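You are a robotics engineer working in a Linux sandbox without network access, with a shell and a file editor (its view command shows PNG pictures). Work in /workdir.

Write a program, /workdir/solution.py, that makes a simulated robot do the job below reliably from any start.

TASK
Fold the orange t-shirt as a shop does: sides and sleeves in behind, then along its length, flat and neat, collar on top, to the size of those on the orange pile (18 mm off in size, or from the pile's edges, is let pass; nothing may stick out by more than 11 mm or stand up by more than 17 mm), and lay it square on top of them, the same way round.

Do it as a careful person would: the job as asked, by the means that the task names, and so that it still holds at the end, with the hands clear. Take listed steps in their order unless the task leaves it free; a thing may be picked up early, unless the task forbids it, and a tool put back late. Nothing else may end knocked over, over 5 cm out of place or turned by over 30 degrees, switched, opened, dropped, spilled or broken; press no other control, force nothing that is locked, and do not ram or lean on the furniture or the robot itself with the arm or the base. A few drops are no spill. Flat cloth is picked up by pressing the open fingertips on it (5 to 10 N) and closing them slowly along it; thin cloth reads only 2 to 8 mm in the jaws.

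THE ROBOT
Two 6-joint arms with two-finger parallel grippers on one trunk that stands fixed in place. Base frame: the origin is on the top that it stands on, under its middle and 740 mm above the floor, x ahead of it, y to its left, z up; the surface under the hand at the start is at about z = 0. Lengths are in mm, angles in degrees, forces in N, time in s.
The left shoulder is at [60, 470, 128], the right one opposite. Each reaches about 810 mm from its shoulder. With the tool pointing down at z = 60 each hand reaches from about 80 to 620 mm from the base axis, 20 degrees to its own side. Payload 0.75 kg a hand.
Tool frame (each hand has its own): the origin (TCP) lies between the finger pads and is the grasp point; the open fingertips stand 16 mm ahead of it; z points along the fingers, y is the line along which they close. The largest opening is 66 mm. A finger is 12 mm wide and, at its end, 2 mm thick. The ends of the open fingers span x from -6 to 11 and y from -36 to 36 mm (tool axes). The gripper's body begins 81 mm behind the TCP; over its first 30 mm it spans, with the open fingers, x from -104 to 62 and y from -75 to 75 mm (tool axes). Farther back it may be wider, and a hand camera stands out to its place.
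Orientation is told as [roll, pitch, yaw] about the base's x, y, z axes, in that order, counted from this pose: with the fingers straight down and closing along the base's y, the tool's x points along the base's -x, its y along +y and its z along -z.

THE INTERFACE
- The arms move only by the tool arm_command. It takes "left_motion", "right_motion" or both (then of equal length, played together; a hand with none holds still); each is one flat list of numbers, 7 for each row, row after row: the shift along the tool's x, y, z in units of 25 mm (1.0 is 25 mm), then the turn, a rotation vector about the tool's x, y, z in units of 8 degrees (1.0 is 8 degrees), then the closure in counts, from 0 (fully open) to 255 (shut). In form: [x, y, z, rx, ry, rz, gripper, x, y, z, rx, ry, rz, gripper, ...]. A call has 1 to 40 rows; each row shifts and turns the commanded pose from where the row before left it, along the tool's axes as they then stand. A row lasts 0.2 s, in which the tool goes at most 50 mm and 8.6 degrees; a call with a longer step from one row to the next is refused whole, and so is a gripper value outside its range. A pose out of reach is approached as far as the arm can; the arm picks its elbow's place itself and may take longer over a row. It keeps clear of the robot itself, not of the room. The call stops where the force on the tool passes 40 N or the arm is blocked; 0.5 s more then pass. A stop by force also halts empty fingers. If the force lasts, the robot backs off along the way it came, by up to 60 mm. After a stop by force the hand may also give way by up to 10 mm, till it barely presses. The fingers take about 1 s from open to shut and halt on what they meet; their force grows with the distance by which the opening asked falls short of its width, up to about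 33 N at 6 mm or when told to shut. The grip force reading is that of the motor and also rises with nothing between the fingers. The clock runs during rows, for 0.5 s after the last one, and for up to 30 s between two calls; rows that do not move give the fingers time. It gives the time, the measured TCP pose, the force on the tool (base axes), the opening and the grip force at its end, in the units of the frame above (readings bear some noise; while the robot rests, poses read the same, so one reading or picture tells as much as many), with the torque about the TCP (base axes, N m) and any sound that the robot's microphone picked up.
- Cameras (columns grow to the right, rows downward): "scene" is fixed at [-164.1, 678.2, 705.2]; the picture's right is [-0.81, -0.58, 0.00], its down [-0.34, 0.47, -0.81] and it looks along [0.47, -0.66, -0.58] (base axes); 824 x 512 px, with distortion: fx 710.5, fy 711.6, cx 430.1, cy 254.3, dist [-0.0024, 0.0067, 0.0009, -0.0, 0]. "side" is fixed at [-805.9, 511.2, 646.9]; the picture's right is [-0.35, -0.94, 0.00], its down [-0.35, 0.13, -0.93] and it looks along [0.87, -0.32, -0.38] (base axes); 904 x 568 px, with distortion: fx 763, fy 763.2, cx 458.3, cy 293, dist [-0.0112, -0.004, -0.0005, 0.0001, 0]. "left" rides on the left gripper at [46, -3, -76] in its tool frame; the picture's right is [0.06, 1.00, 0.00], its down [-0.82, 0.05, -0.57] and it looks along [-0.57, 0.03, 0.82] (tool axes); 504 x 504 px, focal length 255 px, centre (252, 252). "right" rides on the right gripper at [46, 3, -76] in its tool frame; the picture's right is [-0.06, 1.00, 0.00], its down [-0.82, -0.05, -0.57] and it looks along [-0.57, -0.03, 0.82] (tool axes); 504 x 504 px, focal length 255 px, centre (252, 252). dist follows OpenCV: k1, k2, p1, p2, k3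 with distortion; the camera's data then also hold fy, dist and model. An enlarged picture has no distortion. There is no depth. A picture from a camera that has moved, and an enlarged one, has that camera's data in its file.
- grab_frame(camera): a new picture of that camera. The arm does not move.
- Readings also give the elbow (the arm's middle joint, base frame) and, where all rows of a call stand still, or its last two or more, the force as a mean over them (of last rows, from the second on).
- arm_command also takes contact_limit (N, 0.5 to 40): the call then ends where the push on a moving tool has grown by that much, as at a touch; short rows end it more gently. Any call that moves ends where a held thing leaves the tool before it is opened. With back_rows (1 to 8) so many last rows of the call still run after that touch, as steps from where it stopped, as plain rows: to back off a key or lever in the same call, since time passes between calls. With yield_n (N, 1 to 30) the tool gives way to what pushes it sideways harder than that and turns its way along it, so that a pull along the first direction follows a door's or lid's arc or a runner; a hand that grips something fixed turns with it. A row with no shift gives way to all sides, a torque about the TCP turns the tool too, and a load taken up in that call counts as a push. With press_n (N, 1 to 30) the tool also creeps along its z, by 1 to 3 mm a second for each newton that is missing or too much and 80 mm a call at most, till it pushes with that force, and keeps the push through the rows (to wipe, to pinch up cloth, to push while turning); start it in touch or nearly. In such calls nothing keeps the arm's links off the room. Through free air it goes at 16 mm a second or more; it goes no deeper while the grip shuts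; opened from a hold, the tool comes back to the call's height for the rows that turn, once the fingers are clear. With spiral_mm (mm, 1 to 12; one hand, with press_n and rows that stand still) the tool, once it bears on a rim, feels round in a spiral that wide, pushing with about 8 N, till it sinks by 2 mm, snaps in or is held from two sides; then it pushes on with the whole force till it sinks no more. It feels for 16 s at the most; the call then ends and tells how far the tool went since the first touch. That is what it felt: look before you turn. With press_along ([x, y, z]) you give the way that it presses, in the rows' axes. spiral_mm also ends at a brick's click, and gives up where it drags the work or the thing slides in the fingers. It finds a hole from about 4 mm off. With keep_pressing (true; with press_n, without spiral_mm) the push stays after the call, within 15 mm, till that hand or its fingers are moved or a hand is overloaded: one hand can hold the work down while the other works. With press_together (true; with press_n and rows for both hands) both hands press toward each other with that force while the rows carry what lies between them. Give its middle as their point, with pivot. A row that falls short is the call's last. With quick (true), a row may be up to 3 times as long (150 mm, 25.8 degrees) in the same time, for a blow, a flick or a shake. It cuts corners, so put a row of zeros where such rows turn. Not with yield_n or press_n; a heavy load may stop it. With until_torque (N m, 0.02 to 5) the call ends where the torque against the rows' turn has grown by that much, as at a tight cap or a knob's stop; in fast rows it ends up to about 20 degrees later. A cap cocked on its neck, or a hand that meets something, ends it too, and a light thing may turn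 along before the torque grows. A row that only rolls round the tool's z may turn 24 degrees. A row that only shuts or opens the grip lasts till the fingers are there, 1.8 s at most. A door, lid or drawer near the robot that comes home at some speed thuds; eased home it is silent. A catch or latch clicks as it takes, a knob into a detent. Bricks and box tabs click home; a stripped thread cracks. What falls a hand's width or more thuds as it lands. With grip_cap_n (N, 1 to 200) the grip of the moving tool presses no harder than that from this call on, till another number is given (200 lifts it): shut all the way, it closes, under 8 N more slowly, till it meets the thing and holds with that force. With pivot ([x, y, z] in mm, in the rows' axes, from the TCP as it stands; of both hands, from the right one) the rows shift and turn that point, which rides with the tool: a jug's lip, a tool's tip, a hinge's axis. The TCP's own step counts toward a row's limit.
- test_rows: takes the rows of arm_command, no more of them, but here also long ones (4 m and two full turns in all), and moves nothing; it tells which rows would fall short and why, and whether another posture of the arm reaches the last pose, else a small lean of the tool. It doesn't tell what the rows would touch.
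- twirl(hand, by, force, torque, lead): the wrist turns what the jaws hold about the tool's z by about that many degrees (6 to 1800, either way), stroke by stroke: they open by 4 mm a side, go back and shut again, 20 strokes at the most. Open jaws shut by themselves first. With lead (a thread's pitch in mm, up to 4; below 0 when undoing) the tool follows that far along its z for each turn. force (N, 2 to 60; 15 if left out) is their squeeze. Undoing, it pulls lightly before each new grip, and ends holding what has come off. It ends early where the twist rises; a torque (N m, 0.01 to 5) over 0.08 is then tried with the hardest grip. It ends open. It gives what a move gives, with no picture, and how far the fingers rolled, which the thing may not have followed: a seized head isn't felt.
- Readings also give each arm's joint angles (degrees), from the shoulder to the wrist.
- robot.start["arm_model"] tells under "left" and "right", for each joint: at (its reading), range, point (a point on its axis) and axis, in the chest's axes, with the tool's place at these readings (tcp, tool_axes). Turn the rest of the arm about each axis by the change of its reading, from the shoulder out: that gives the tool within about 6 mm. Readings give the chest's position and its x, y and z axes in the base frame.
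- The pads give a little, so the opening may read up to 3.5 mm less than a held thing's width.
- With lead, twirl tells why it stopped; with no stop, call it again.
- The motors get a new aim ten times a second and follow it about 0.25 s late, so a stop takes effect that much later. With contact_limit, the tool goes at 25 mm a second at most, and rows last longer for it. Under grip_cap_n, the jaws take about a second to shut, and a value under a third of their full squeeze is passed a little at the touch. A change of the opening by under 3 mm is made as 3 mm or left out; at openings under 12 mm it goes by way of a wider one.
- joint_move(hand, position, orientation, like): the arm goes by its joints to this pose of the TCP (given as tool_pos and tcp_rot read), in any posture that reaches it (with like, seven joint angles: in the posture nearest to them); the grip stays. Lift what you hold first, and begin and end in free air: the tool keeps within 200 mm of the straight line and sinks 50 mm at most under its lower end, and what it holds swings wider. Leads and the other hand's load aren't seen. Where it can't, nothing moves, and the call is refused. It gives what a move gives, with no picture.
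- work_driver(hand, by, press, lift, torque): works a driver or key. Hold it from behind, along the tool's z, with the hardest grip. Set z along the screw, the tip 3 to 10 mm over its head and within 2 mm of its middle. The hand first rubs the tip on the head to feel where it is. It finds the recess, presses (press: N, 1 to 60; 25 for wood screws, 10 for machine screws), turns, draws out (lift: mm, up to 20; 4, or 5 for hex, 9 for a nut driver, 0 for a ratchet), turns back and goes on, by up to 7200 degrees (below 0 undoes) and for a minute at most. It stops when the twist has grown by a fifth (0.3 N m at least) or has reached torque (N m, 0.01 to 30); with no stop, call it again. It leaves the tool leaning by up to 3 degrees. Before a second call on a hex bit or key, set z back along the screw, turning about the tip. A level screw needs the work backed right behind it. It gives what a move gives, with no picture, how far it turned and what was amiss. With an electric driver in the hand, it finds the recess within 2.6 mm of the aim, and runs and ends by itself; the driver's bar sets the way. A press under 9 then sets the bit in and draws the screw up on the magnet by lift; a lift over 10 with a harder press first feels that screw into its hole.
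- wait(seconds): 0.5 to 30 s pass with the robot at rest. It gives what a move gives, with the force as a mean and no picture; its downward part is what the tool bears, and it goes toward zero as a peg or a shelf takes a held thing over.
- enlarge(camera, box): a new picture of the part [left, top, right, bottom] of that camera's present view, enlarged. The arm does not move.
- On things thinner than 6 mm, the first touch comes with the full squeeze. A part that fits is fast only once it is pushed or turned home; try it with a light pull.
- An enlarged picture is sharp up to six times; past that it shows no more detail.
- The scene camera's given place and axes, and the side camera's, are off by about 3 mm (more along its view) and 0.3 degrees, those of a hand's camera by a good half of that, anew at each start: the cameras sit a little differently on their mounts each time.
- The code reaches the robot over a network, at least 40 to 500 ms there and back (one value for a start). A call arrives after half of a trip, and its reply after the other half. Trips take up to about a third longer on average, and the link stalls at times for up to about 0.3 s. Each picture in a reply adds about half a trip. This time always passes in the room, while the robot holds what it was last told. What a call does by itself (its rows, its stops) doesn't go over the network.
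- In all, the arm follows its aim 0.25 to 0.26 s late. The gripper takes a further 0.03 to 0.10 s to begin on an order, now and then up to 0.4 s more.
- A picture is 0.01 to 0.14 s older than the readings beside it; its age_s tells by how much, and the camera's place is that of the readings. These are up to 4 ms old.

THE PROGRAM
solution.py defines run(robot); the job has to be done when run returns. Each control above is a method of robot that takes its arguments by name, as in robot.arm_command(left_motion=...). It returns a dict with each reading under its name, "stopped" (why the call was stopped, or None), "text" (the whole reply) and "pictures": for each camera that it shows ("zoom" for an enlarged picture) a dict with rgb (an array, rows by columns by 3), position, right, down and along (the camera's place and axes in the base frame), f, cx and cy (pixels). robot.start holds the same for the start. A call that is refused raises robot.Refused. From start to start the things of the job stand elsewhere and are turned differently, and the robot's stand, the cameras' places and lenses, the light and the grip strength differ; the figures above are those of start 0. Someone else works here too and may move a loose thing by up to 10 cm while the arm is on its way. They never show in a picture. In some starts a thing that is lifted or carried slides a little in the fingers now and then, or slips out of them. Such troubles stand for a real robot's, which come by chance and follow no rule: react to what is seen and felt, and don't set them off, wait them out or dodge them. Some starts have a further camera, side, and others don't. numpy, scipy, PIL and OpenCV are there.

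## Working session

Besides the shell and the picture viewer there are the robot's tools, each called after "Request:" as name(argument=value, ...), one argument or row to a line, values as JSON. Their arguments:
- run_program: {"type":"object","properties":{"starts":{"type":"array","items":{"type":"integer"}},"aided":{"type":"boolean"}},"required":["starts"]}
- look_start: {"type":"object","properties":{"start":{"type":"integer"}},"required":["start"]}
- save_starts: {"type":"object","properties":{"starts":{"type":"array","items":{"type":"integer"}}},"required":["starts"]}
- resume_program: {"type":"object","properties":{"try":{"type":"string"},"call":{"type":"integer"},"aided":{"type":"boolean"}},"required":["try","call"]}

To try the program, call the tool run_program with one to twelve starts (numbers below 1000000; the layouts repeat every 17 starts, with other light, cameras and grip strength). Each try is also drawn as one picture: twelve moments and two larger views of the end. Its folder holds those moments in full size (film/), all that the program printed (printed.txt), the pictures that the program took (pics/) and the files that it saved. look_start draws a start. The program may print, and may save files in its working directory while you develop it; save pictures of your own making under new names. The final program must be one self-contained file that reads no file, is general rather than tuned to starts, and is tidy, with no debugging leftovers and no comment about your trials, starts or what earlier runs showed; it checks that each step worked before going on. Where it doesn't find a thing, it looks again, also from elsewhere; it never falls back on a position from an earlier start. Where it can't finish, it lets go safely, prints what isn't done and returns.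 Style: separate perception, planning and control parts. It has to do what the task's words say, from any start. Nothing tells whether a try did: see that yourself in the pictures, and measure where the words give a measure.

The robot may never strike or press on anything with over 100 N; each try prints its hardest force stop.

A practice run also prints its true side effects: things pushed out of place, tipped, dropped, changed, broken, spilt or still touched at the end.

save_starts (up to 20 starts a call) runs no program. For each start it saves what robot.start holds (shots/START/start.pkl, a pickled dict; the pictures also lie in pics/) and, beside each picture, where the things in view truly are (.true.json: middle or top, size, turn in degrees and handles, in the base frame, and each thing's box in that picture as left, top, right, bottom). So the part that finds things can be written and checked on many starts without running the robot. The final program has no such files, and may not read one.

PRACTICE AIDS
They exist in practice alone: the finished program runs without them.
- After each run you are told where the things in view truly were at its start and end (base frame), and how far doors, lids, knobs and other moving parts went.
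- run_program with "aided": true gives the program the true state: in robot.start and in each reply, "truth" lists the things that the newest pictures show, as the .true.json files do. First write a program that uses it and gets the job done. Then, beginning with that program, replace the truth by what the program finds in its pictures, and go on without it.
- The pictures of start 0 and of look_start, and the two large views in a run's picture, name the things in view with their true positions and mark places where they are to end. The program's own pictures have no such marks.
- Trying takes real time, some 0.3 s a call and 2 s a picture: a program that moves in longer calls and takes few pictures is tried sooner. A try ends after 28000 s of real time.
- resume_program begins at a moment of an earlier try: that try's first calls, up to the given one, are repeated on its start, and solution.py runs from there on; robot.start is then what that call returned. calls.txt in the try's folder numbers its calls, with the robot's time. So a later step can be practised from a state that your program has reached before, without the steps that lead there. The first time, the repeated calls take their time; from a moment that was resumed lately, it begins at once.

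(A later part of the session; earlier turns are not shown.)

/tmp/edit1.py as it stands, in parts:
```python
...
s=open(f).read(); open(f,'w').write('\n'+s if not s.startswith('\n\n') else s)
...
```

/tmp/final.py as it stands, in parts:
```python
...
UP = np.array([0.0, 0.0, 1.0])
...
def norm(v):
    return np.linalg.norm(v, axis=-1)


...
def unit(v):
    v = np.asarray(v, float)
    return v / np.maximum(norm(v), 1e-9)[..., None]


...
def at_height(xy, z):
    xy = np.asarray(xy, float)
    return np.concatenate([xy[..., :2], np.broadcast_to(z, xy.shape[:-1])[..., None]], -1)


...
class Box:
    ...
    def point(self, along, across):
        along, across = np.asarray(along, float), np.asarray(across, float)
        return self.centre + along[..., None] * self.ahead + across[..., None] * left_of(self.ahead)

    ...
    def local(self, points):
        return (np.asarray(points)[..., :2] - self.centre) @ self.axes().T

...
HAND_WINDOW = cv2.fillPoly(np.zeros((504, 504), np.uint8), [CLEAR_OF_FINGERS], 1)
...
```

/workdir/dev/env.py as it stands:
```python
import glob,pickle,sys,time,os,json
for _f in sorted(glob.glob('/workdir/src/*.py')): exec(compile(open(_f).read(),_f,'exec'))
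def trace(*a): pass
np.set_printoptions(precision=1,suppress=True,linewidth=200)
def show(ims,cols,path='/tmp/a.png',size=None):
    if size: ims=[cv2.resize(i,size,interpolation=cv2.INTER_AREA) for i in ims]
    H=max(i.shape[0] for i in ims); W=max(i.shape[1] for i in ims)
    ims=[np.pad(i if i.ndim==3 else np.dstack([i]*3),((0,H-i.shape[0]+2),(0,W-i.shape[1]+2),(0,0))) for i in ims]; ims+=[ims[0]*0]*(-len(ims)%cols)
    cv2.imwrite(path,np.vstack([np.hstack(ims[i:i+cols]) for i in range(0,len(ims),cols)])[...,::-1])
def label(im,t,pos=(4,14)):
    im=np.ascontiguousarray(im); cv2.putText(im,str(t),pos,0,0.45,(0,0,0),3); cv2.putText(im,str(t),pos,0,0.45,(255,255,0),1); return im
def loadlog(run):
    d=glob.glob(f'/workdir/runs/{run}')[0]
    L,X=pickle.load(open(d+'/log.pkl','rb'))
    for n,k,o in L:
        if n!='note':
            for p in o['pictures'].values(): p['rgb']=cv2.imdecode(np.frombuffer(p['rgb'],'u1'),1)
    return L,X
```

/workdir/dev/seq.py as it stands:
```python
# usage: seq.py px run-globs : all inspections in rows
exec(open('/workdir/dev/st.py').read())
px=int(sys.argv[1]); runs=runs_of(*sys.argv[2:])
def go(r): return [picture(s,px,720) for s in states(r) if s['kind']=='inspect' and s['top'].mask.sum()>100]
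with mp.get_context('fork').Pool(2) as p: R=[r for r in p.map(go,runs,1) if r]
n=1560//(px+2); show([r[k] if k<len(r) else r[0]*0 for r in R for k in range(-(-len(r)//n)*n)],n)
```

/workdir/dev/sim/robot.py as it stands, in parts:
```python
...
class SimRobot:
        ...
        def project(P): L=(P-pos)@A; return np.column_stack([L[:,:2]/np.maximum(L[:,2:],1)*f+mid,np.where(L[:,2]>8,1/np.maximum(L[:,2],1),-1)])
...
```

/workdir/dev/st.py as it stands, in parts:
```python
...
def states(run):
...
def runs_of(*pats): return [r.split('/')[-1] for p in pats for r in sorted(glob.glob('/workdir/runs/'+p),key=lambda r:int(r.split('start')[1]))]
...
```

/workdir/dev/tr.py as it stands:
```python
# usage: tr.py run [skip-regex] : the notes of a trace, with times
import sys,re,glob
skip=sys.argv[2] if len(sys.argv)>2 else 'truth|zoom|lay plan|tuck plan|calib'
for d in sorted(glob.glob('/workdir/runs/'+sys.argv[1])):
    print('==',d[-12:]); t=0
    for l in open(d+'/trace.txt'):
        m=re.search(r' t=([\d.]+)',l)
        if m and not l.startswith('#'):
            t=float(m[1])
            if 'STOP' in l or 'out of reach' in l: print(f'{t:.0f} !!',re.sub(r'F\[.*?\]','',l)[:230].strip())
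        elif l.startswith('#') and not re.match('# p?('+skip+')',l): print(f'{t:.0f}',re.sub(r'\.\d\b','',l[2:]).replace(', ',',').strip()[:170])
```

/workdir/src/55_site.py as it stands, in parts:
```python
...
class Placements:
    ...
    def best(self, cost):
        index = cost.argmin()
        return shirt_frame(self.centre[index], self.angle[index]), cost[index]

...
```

View /tmp/a.png

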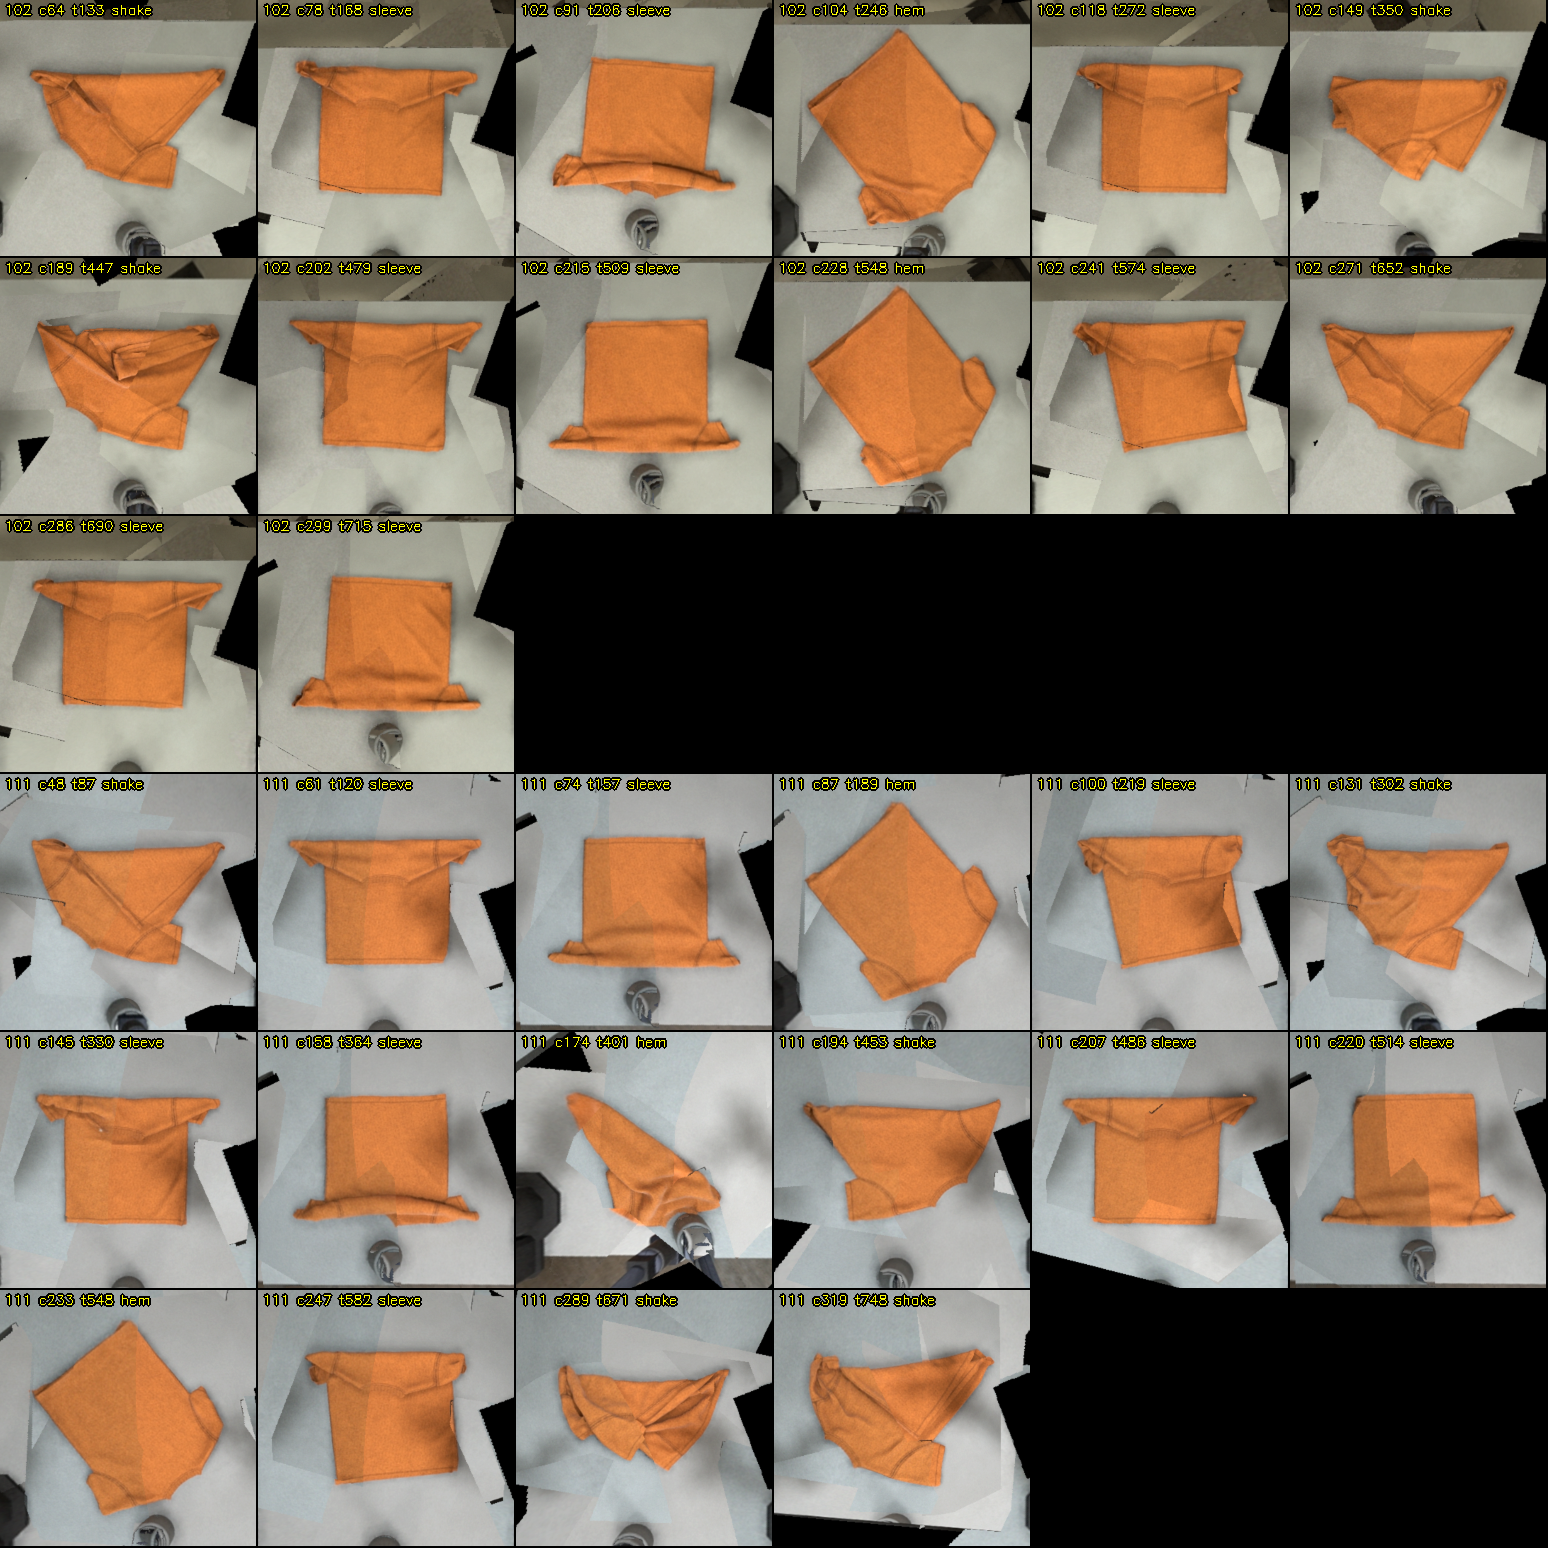

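```bash
cd /workdir; export OMP_NUM_THREADS=1; python3 dev/seq.py 256 026_start110 026_start113 026_start118; python3 dev/tr.py '026_start11[038]' 'truth|zoom|lay plan|calib|options|seen|span|inspect|drag|tail|pileat|lay |shake|flat|park' | cut -c1-200
```

```text
== 026_start110
22 pile [221,268] -169 [-11,6] 35
54 pinched right [1,-3,-0] 5 [0,0] 7
70 pinched left [-0,2,-5] 1 [4,-25] 8
92 pinched right [-5,1,-1] 2 [-3,-6] 11
132 pinched left [-2,0,-1] 3 [0,0] 11 right [-0,1,-1] 7 [-14,-5] 12
140 placed left [149,179,5] [-10,-3,1] [-4,-15] 4 right [64,-131,9] [-6,1,-2] [-27,14] 0
170 pinched right [-0,-0,-0] 2 [0,0] 11 left [-4,-1,-2] 7 [0,0] 12
176 placed right [125,-184,12] [-4,-0,-0] [-12,7] 0 left [131,189,9] [-10,-4,3] [-12,-7] 2
199 pinched left [-2,1,-6] 8 [-1,-18] 11 right [-1,-2,-5] 6 [-3,18] 11
204 placed left [558,200,5] [-3,-8,6] [0,0] 0 right [554,-192,12] [0,1,-0] [0,0] -3
231 pinched right [-2,0,1] 8 [0,0] 9 left [-0,0,-2] 7 [0,0] 12
236 placed right [126,-198,13] [-5,-0,-1] [-12,7] 0 left [131,205,8] [-10,-5,3] [-12,-7] 2
261 !! 120 arm_command rows=5 t=260.6 real=40 {} l:[138.7, 199.2, 21.2]  g11.8 STOP stopped in row 3 (left hand): the held thing left the tool; the commanded pose is now the measured one ['stopped in 
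266 pinched left [2,1,-6] 4 [-11,9] 14
283 pinched right [2,-3,-4] 3 [-3,18] 8
310 pinched left [1,2,-2] 8 [-3,1] 10
341 pinched right [-0,-0,-0] 6 [-2,-2] 10 left [-0,5,-2] 7 [0,0] 13
348 placed right [127,-219,15] [-6,-2,-3] [-12,7] 1 left [122,218,15] [-1,3,-3] [-12,-7] 1
373 pinched right [-1,0,1] 2 [0,0] 10 left [-1,3,-2] 7 [0,0] 12
381 placed right [563,-30,8] [1,0,-1] [12,19] -2 left [439,255,5] [5,3,1] [-7,-0] -2
389 first options [(25,1,'l',False),(174,1,'l',True),(13,1,'r',False),(136,1,'r',True),(210,-1,'r',False),(134,-1,'r',True)]
389 first False right 1 [[161,-105,0],[552,42,0]] [418,-80] -135
402 pinched right [0,-1,-1] 3 [-14,-5] 11 left [-1,0,-7] 3 [29,3] 10
409 placed right [337,-279,14] [-1,-0,-0] [-7,7] 1 left [637,12,9] [2,5,4] [34,-19] 0
419 half 103 0 -234 226
419 regular 479 197 4 [4,-4]
419 tuck plan 8
419 second right [[219,-165,0],[516,150,0]] [429,-74] -133
433 pinched right [-1,0,-0] 6 [0,0] 13 left [0,2,-1] 2 [-2,-2] 10
438 placed right [218,-167,14] [-1,-0,-0] [0,0] 0 left [514,154,4] [4,-1,9] [7,-7] -8
452 strip [201,181] [-0,-12]
452 regular 472 190 5 [9,-17]
464 pinched right [0,-0,-2] 7 [-3,0] 8
482 pinched left [-1,3,-5] 2 [-3,-22] 11
511 pinched right [4,-4,-3] 6 [3,14] 10
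532 pinched left [2,2,-2] 2 [1,-3] 12
562 pinched left [1,2,-1] 7 [0,0] 13
581 pinched right [1,-0,-1] 2 [-1,7] 8
609 pinched left [-5,-0,-6] 3 [5,-13] 7
637 pinched right [-0,-1,-1] 8 [-1,-3] 8
672 pinched left [0,0,-2] 7 [0,0] 10
694 pinched right [-3,-3,-4] 7 [-3,18] 8
719 pinched left [-3,3,-5] 2 [-6,-17] 9
735 failed the shirt could not be spread and folded
== 026_start113
27 pile [304,240] 160 [-10,8] 37
68 pinched right [-1,-1,-6] 4 [-10,24] 8
88 pinched left [3,4,-5] 3 [-0,-7] 11
113 pinched right [-5,-2,-2] 3 [0,0] 13
153 pinched right [-2,-1,-2] 3 [0,0] 14 left [-2,-0,-5] 7 [-2,-3] 12
159 placed right [124,-224,15] [-3,-3,-3] [-12,0] 0 left [123,228,9] [-2,-0,2] [-12,0] 0
188 pinched right [2,-5,-5] 7 [-1,11] 14 left [1,4,-5] 8 [-1,-14] 14
195 placed right [125,-226,14] [-4,-0,-2] [-12,0] 1 left [120,228,9] [0,-1,2] [-12,0] 1
231 pinched right [-1,-2,-2] 2 [0,0] 14 left [-3,-3,-5] 7 [0,0] 14
238 placed right [458,-160,11] [0,-1,-4] [-7,7] -1 left [658,101,8] [-4,-9,-1] [27,-12] 6
251 first options [(11,1,'l',False),(840,1,'l',True),(35,1,'r',False),(881,1,'r',True)]
251 first False left 1 [[201,154,0],[517,-116,0]] [242,-48] 120
268 pinched left [1,2,-3] 7 [-2,2] 12 right [-2,-2,-3] 6 [0,0] 14
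275 placed left [69,83,10] [0,-0,3] [-34,-7] -1 right [277,-286,13] [1,-0,0] [7,7] -4
288 half 99 -0 -241 221
288 regular 486 197 2 [-0,3]
288 tuck plan 6
288 second left [[215,172,0],[439,-201,0]] [243,-51] 120
303 pinched left [1,1,-3] 7 [0,0] 12 right [-2,-3,-2] 8 [1,-3] 14
308 placed left [212,179,10] [0,-3,3] [-7,-7] -0 right [441,-203,13] [0,-1,0] [0,0] -1
318 strip [197,189] [-4,-3]
318 regular 485 193 23 [-1,-0]
334 pinched right [-1,-1,-4] 6 [0,0] 14
354 pinched left [-4,3,-7] 2 [-8,-20] 9
379 pinched right [0,-4,-5] 2 [4,10] 13
408 pinched right [-4,-0,-2] 2 [0,0] 11
432 pinched left [-2,0,-4] 7 [0,0] 10
462 pinched right [2,-5,-7] 7 [3,26] 10
492 pinched left [2,-0,-5] 5 [0,0] 15
522 !! 205 arm_command rows=5 t=522.1 real=30 {} l:[523.4, 338.5, 20.3]  g7.8 r:[263.6, 29.4, 18.2]  g8.3 STOP stopped in row 3 (left hand): the held thing left the tool; the commanded pose is now the
523 pinched left [-4,-0,-7] 4 [-2,-2] 12 right [-1,0,-2] 3 [-5,-5] 12
530 placed left [490,342,14] [4,1,-2] [0,0] -0 right [546,-58,15] [2,-2,-3] [7,12] -2
554 pinched left [-2,1,-5] 2 [1,-11] 14 right [1,-3,-3] 3 [-1,7] 11
562 placed left [109,146,12] [-5,0,-5] [-19,-7] 0 right [149,-168,12] [-3,-2,-5] [-5,7] 0
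573 first options [(16,1,'l',False),(999,1,'l',True),(68,-1,'l',False),(999,-1,'l',True),(215,-1,'r',False),(999,-1,'r',True)]
573 first False left 1 [[514,138,0],[90,79,0]] [242,-48] 120
588 pinched left [-4,1,-5] 3 [3,0] 12 right [0,-2,-3] 2 [-37,-0] 8
597 placed left [66,88,12] [0,-1,1] [-34,-7] -0 right [281,-292,13] [0,0,0] [7,7] -4
610 half 102 1 -224 220
610 regular 475 197 3 [-8,-0]
610 tuck plan 7
610 second left [[204,171,0],[430,-179,0]] [238,-50] 122
622 pinched left [-0,1,-4] 3 [0,0] 10 right [-0,-1,-2] 2 [2,-3] 12
627 placed left [203,175,12] [-0,-0,1] [-7,-7] -0 right [434,-181,14] [-1,-1,-0] [0,0] -3
637 strip [201,167] [-0,-25]
637 regular 474 182 20 [-7,-9]
648 pinched right [-0,-1,-2] 2 [-0,-3] 14
672 pinched left [1,4,-5] 6 [0,-3] 15
698 pinched right [-6,-1,-4] 2 [3,10] 12
719 failed the shirt could not be spread and folded
== 026_start118
30 pile [494,362] 140 [-11,8] 36
78 pinched left [2,2,-6] 7 [-13,5] 15
98 pinched right [1,-2,-2] 3 [6,4] 10
130 pinched left [2,0,0] 7 [-1,-3] 8
164 pinched left [-1,0,-3] 4 [-2,-2] 12
185 pinched right [1,-2,-2] 2 [-1,11] 10
217 pinched left [5,3,-1] 7 [0,-3] 9
254 pinched right [0,0,-2] 3 [-15,-11] 12 left [-1,0,-2] 8 [-2,-2] 10
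261 placed right [126,-218,12] [-5,-0,-0] [-12,7] 0 left [123,219,13] [-2,-0,-1] [-12,-7] 0
300 pinched right [-2,0,0] 8 [0,0] 9 left [-3,-3,-1] 8 [0,0] 8
302 !! 111 arm_command rows=37 t=302.2 real=35 {} l:[425.7, 208.8, 113.2]  g0.0 r:[413.5, -118.0, 116.7]  g2.9 STOP stopped in row 4 (left hand): the held thing left the tool; the commanded pose is no
310 trouble the left hand holds no cloth
344 pinched right [0,-2,-1] 8 [0,-3] 12
365 !! 133 arm_command rows=5 t=365.2 real=31 {} l:[232.5, 13.3, 16.5]  g8.1 STOP stopped in row 3 (left hand): the held thing left the tool; the commanded pose is now the measured one ['stopped in ro
367 pinched left [2,4,-0] 4 [0,0] 10
398 pinched right [2,-3,-3] 6 [6,13] 8
430 pinched left [5,3,0] 6 [0,0] 11
467 pinched right [0,-1,-2] 3 [-8,-7] 11 left [-1,2,-2] 7 [-2,-2] 12
473 placed right [129,-235,19] [-8,-3,-7] [-5,7] 0 left [125,235,18] [-4,4,-6] [-5,-7] 1
508 pinched right [-1,-2,0] 7 [0,0] 10 left [-2,2,-1] 8 [0,0] 13
511 !! 182 arm_command rows=37 t=510.6 real=24 {} l:[395.7, 218.7, 161.4]  g2.3 r:[382.6, -101.3, 170.6]  g0.0 STOP stopped in row 5 (right hand): the held thing left the tool; the commanded pose is n
518 trouble the right hand holds no cloth
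560 pinched left [-1,0,-2] 7 [0,0] 14
580 pinched right [0,-3,-3] 3 [11,9] 8
608 pinched left [-2,-0,-1] 2 [0,0] 11
646 pinched right [-1,-1,0] 7 [-0,3] 8
673 pinched left [0,1,-3] 7 [-11,-15] 9
700 pinched right [1,-0,-1] 4 [2,2] 7
720 failed the shirt could not be spread and folded
```

View /tmp/a.png

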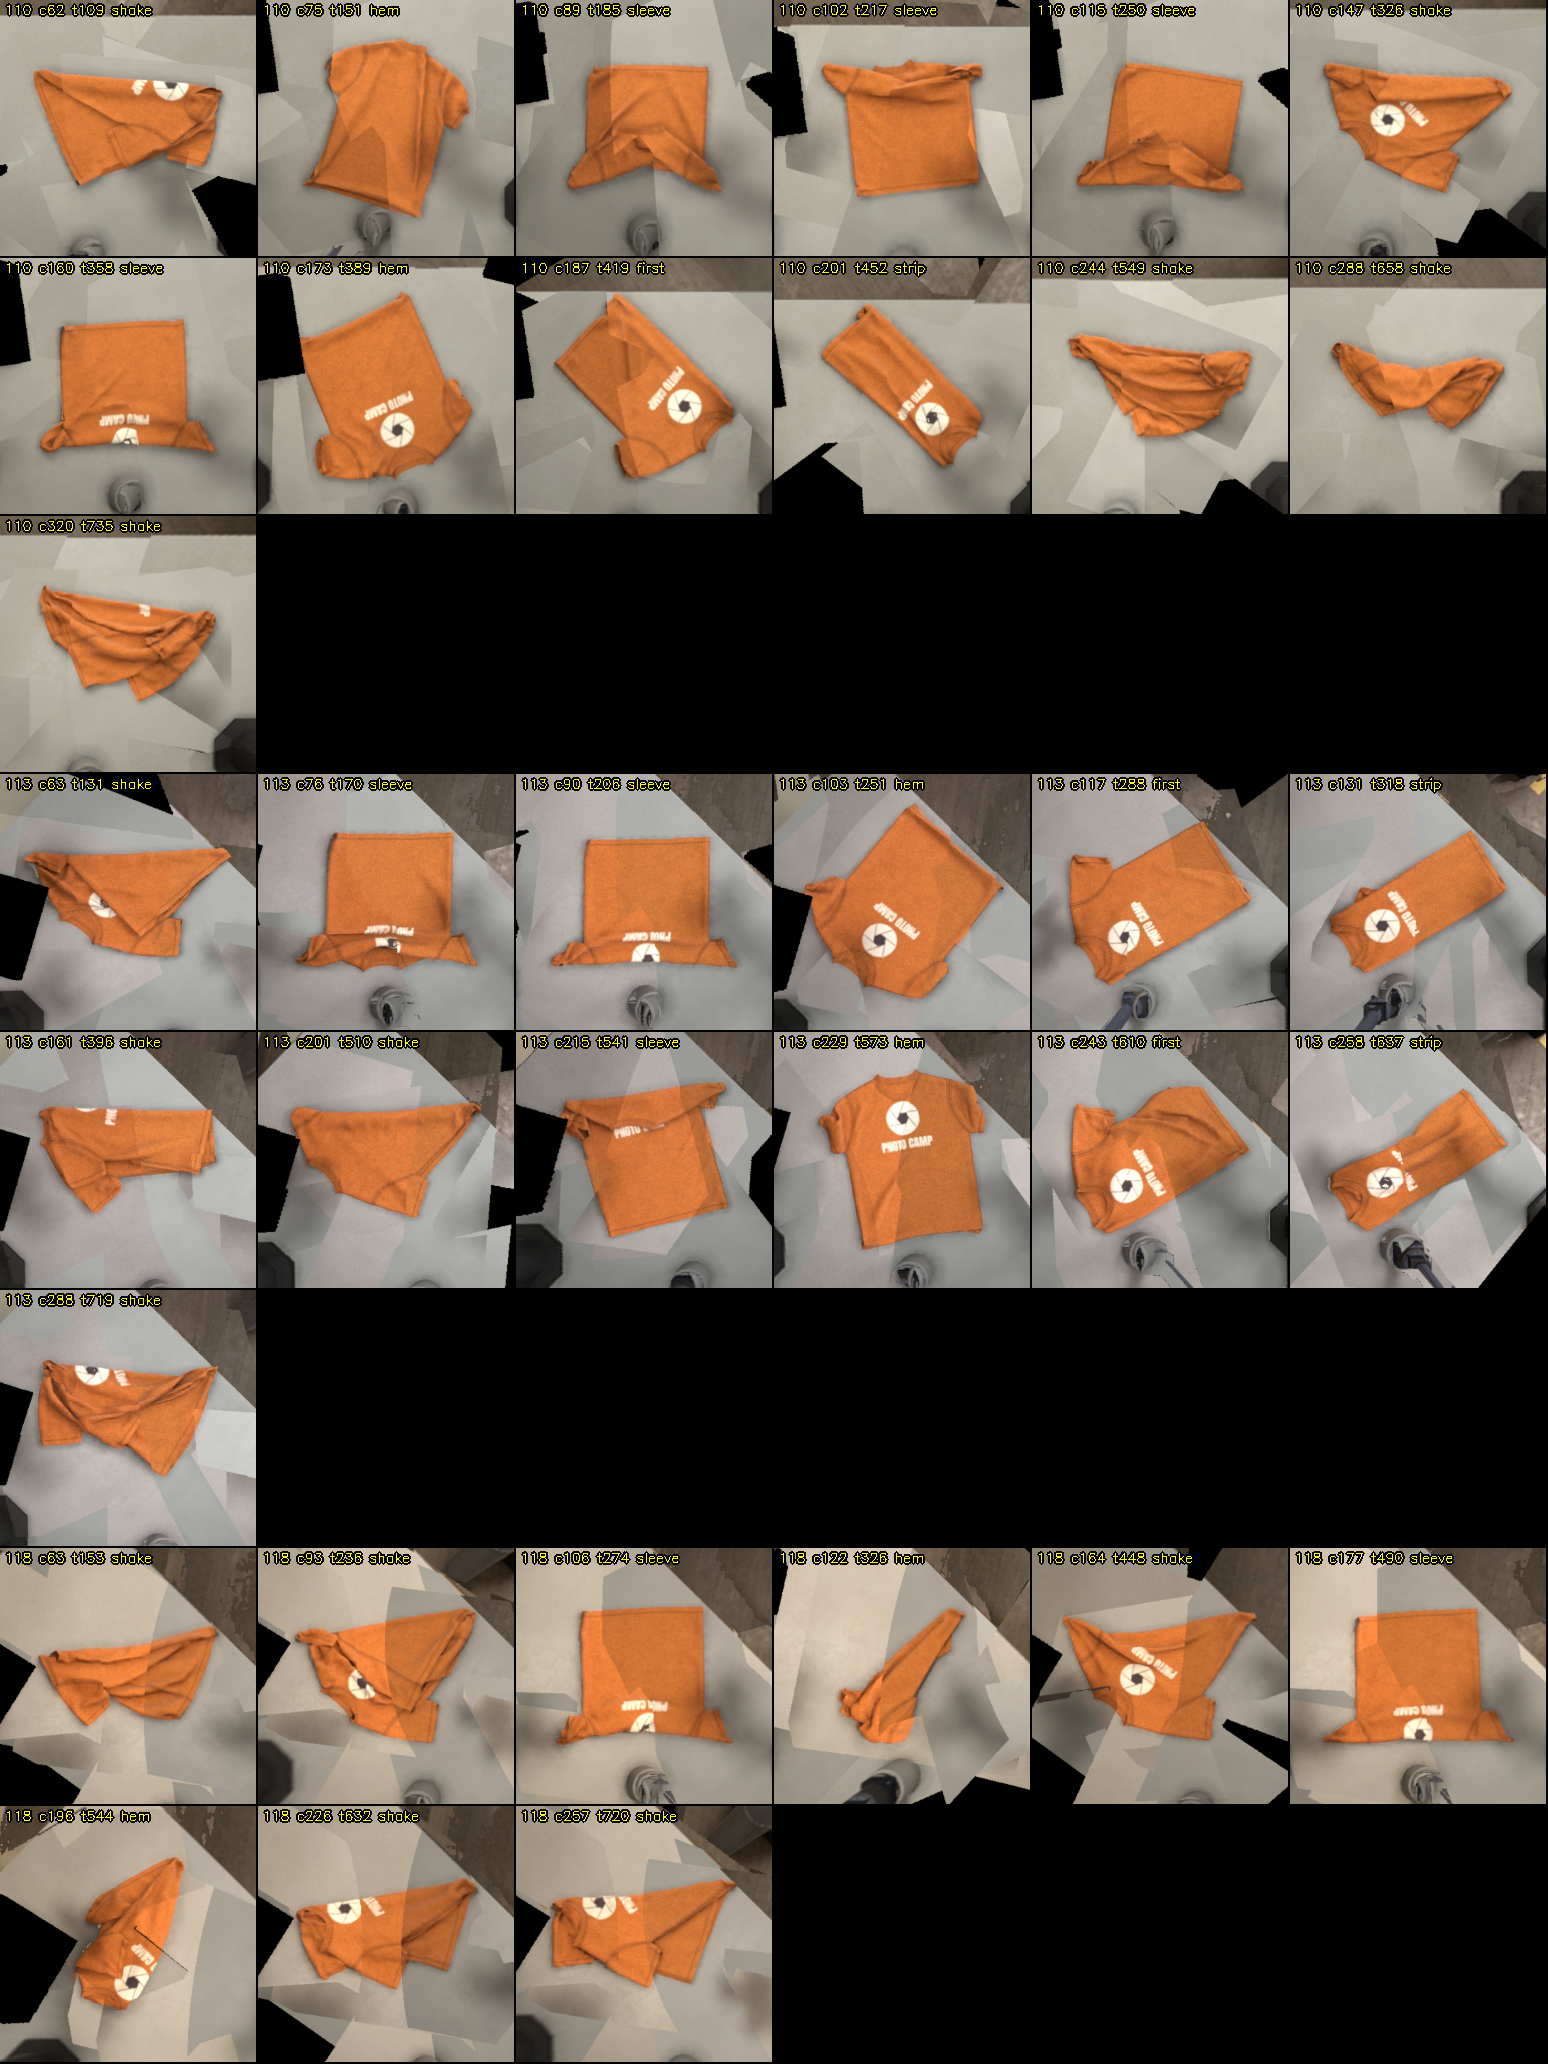

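```bash
cd /workdir; export OMP_NUM_THREADS=1; cat > dev/pk.py <<'EOF'
# usage: pk.py px tags run-globs : top views of the packets in the pile's frame
exec(open('/workdir/dev/st.py').read())
px=int(sys.argv[1]); tags=sys.argv[2].split(','); runs=runs_of(*sys.argv[3:])
def pic(s,z=55.):
    pile=s['pile']; u=np.linspace(190,-190,px); P=at_height(pile.point(u[:,None],u[None,:]),z); best=np.zeros((px,px)); im=np.zeros((px,px,3),'u1')
    for v in s['views']:
        p=v.project(P).astype('f4'); ok=cv2.remap(HAND_WINDOW,p,None,0)>0; d=v.position-P
        q=ok*d[...,2]**3/norm(d)**4; b=q>best; im[b]=cv2.remap(v.rgb,p,None,1)[b]; best[b]=q[b]
    k=px/380; cv2.rectangle(im,(int(px/2-k*PILE_SIZE[1]/2),int(px/2-k*PILE_SIZE[0]/2)),(int(px/2+k*PILE_SIZE[1]/2),int(px/2+k*PILE_SIZE[0]/2)),(0,0,255),1)
    return label(im,f"{s['run'].split('start')[1]} t{s['t']:.0f} {s['tag']}")
def go(r): return [pic(s) for s in states(r) if s['kind']=='looked' and s['tag'] in tags]
with mp.get_context('fork').Pool(2) as p: R=[x for r in p.map(go,runs,1) for x in r]
show(R,1560//(px+2))
EOF
python3 dev/pk.py 308 stacked,patted,back '026_start*'; for s in 103 104 105 107 109 115 116; do python3 dev/tr.py 026_start$s | grep -E "==|^[0-9]+ (strip|regular|half|over|surface|packet|pat|failed|trouble|!!|stack)" | cut -c1-150; done
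```

```text
== 026_start103
58 !! 39 arm_command rows=5 t=57.7 real=58 {} l:[150.4, 202.4, 24.7]  g11.5 STOP stopped in row 3 (left hand): the held thing left the tool; the comma
237 half 96 0 -239 220
237 regular 477 197 1 [5,-3]
264 strip [198,188] [-3,-5]
264 regular 474 192 2 [3,-9]
287 stack [[210,-47,0],[314,15,0]] [263,-18] 121 [507,114] 146
325 pat [-40,75] 78
341 over [-4,-2,16,-2] [-12,-5,10,-2] [-6,-1,-2,0]
341 surface 7273 [55,63,69,72,73]
341 packet 6 None [-4,-6] 21 64
== 026_start104
193 !! 83 arm_command rows=6 t=192.7 real=13 {} l:[401.0, 342.2, 31.8]  g20.0 r:[592.4, 72.5, 24.3]  g20.2 STOP stopped in row 5 (right hand): the for
193 trouble the arms were stopped on their way
308 half 98 -0 -239 220
308 regular 477 197 3 [1,2]
343 strip [200,190] [-1,-2]
343 regular 484 195 2 [-2,-2]
364 stack [[419,144,0],[332,57,0]] [373,103] -44 [290,-214] 26
394 pat [52,53] 85
403 pat [58,-2] 81
419 over [-5,-5,-3,9] [-10,-6,-6,5] [-8,-3,5,22]
419 surface 7450 [63,69,73,76,78]
419 packet 6 None [4,-8] -6 67
== 026_start105
585 half 100 1 -240 224
585 regular 482 197 1 [0,-1]
613 strip [205,190] [3,-2]
613 regular 478 197 1 [5,-10]
637 stack [[160,-18,0],[274,33,0]] [218,4] 114 [494,122] 155
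672 pat [-22,69] 88
680 pat [20,13] 75
695 over [-11,2,1,14] [-15,0,-1,5] [-6,-3,-1,28]
695 surface 7272 [52,61,70,73,75]
695 packet 6 None [-3,-8] -0 67
== 026_start107
226 half 104 -1 -237 221
226 regular 479 197 7 [5,-1]
255 strip [197,185] [-4,-7]
255 regular 473 190 8 [8,-5]
275 stack [[387,-161,0],[293,-88,0]] [342,-122] -128 [262,239] -170
307 pat [10,21] 88
316 pat [-44,-16] 84
333 over [1,-1,3,2] [-4,-3,1,-1] [0,-2,-1,3]
333 surface 8087 [61,69,72,75,79]
333 packet 6 None [-1,0] -4 66
== 026_start109
316 half 103 -0 -237 221
316 regular 480 197 2 [4,0]
348 strip [201,186] [-0,-7]
348 regular 481 192 2 [-0,-3]
380 stack [[234,-173,0],[330,-100,0]] [284,-139] 127 [459,127] 150
414 pat [-96,85] 78
436 over [-5,0,8,13] [-9,-1,7,0] [-2,1,-4,7]
436 packet 6 the shirt reaches too far over the pile's edges [-9,1] -25 68
450 pat [16,-76] 79
471 over [-5,1,8,14] [-9,-1,6,2] [-10,0,-4,7]
471 packet 6 the shirt reaches too far over the pile's edges [-7,-1] -12 67
471 failed the shirt reaches too far over the pile's edges
== 026_start115
244 !! 96 arm_command rows=6 t=243.8 real=22 {} l:[407.1, 336.6, 36.1]  g20.0 r:[588.3, 77.7, 28.2]  g19.7 STOP stopped in row 5 (right hand): the for
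244 trouble the arms were stopped on their way
361 half 94 -0 -229 224
361 regular 475 197 1 [7,10]
396 strip [195,191] [-5,-2]
396 regular 480 193 2 [1,5]
420 stack [[442,117,0],[346,43,0]] [392,83] -52 [184,-194] -4
455 over [-7,0,-5,12] [-14,-1,-8,10] [-6,6,-5,14]
455 surface 6146 [63,70,76,78,79]
455 packet 6 None [-1,-6] -29 71
== 026_start116
357 !! 145 arm_command rows=5 t=356.8 real=28 {} l:[147.6, 296.0, 18.6]  g12.0 r:[449.7, -16.7, 22.4]  g8.5 STOP stopped in row 3 (left hand): the hel
459 half 99 1 -234 220
459 regular 477 197 10 [1,1]
497 strip [192,189] [-9,-3]
497 regular 478 190 6 [4,-1]
522 stack [[146,-32,0],[254,17,0]] [201,-10] 115 [425,66] 108
559 over [-4,4,2,5] [-16,-15,-6,0] [-12,-7,1,0]
559 surface 5103 [63,67,75,76,79]
559 packet 6 None [-7,-2] 18 68
```

View /tmp/a.png

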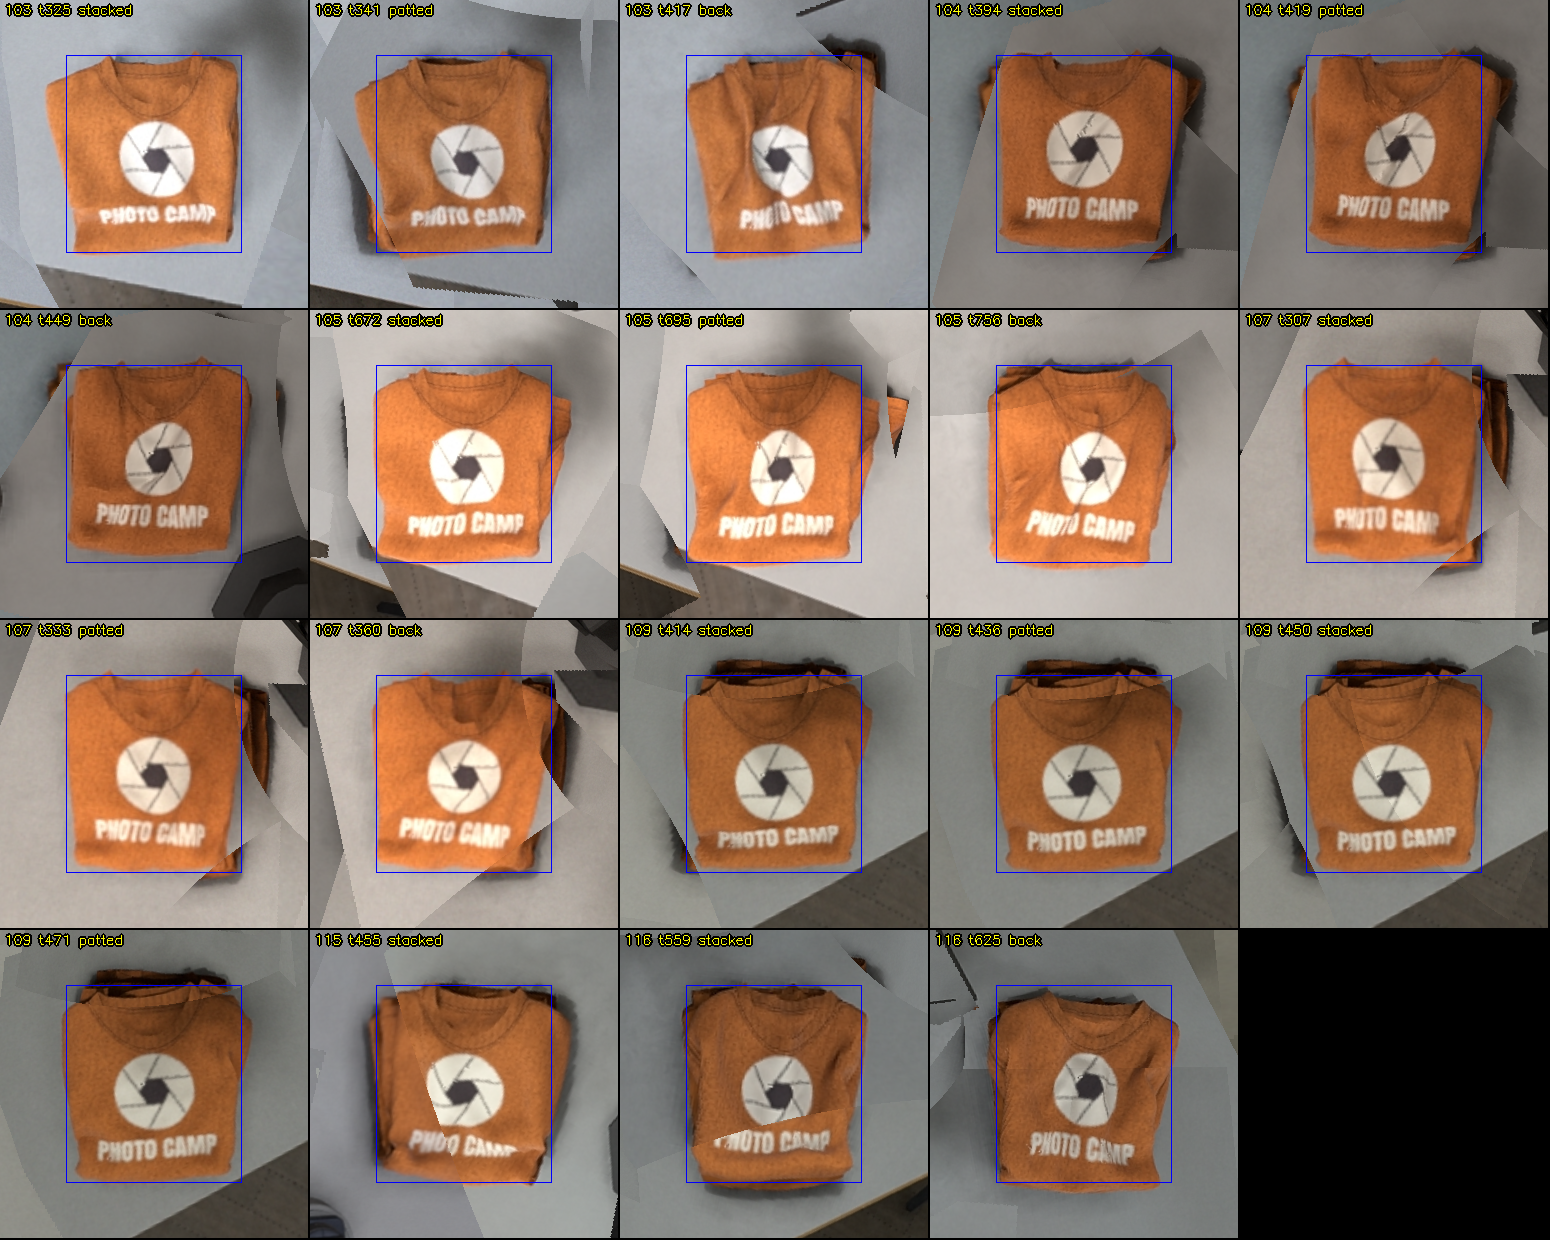

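```bash
cd /workdir; ls runs/026_start104 runs/026_start104/film; python3 - <<'EOF'
import cv2,numpy as np
im=cv2.imread('/workdir/runs/026_start104/film.png'); print(im.shape)
EOF
```

```text
runs/026_start104:
calls.txt
film
film.png
log.pkl
pics
printed.txt
solution.py
trace.txt

runs/026_start104/film:
00_0s.png
01_19s.png
02_48s.png
03_74s.png
04_102s.png
05_120s.png
06_172s.png
07_205s.png
08_263s.png
09_314s.png
10_394s.png
11_452s.png
(1000, 1280, 3)
```

View /workdir/runs/026_start104/film.png

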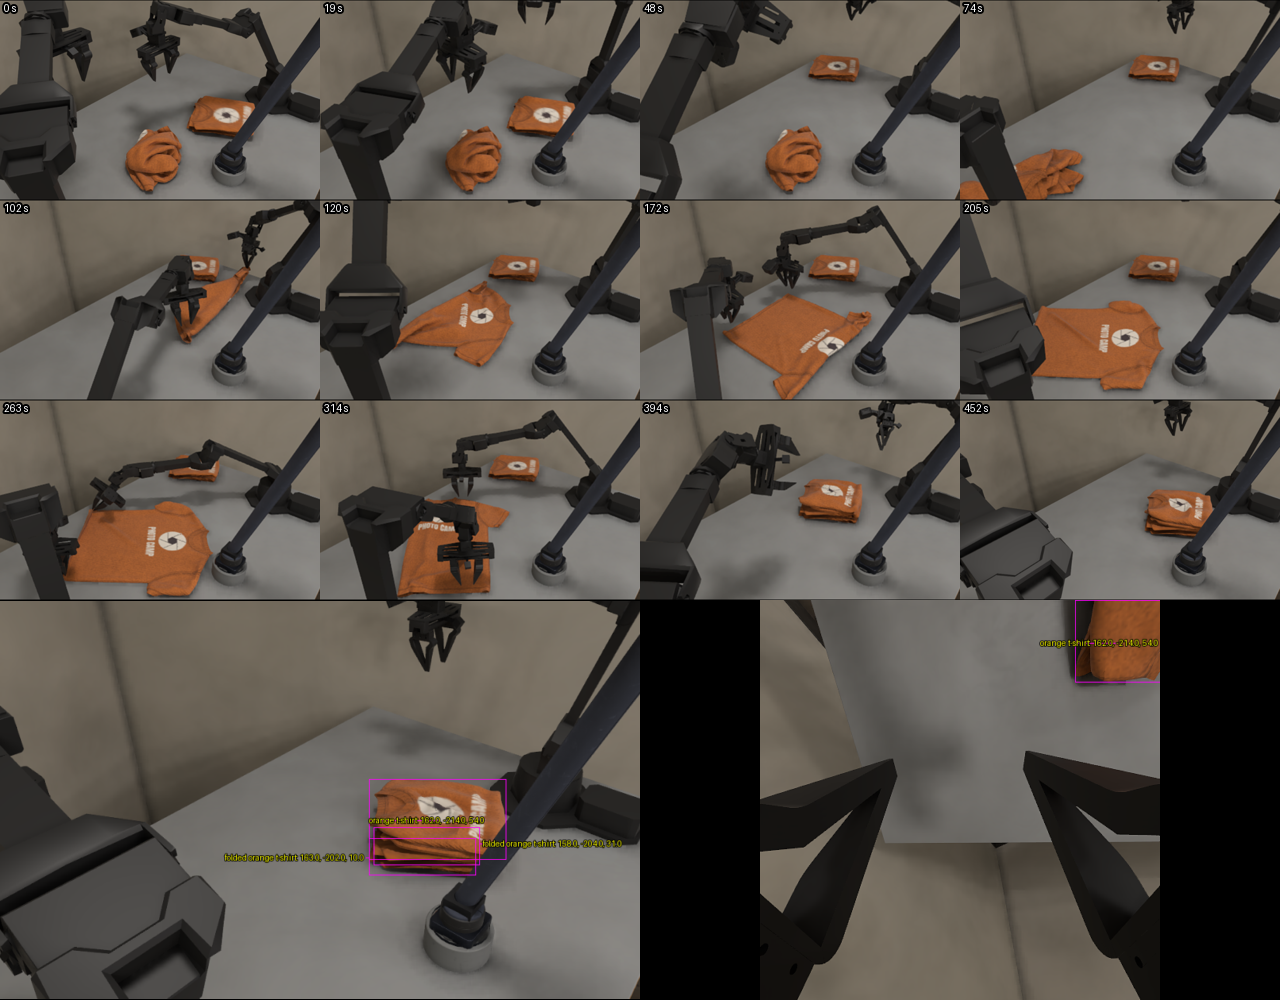

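```bash
cd /workdir; export OMP_NUM_THREADS=1; cat > dev/pv.py <<'EOF'
# usage: pv.py px tag run-globs : rectified raw views of the packets (virtual camera aimed at the pile)
exec(open('/workdir/dev/st.py').read())
px=int(sys.argv[1]); tags=sys.argv[2].split(','); runs=runs_of(*sys.argv[3:])
def pic(s,v):
    c=at_height(s['pile'].centre,35.); a=unit(c-v.position); r=unit(np.cross(a,UP)); d=np.cross(a,r); u=np.linspace(-190,190,px)
    P=c+u[None,:,None]*r+u[:,None,None]*d; im=cv2.remap(v.rgb,v.project(P).astype('f4'),None,cv2.INTER_CUBIC)
    return label(np.clip(im*1.25,0,255).astype('u1'),f"{s['run'].split('start')[1]} {s['tag']} {np.round(s['pile'].local(v.position[:2]))}")
def go(r): return [pic(s,v) for s in [s for s in states(r) if s['kind']=='looked' and s['tag'] in tags][-1:] for v in s['views'][-6:]]
with mp.get_context('fork').Pool(2) as p: R=[x for r in p.map(go,runs,1) for x in r]
show(R,1560//(px+2))
EOF
python3 dev/pv.py 258 stacked,patted,back '026_start10[34579]' 026_start115 026_start116
```

```text
(no output)
```

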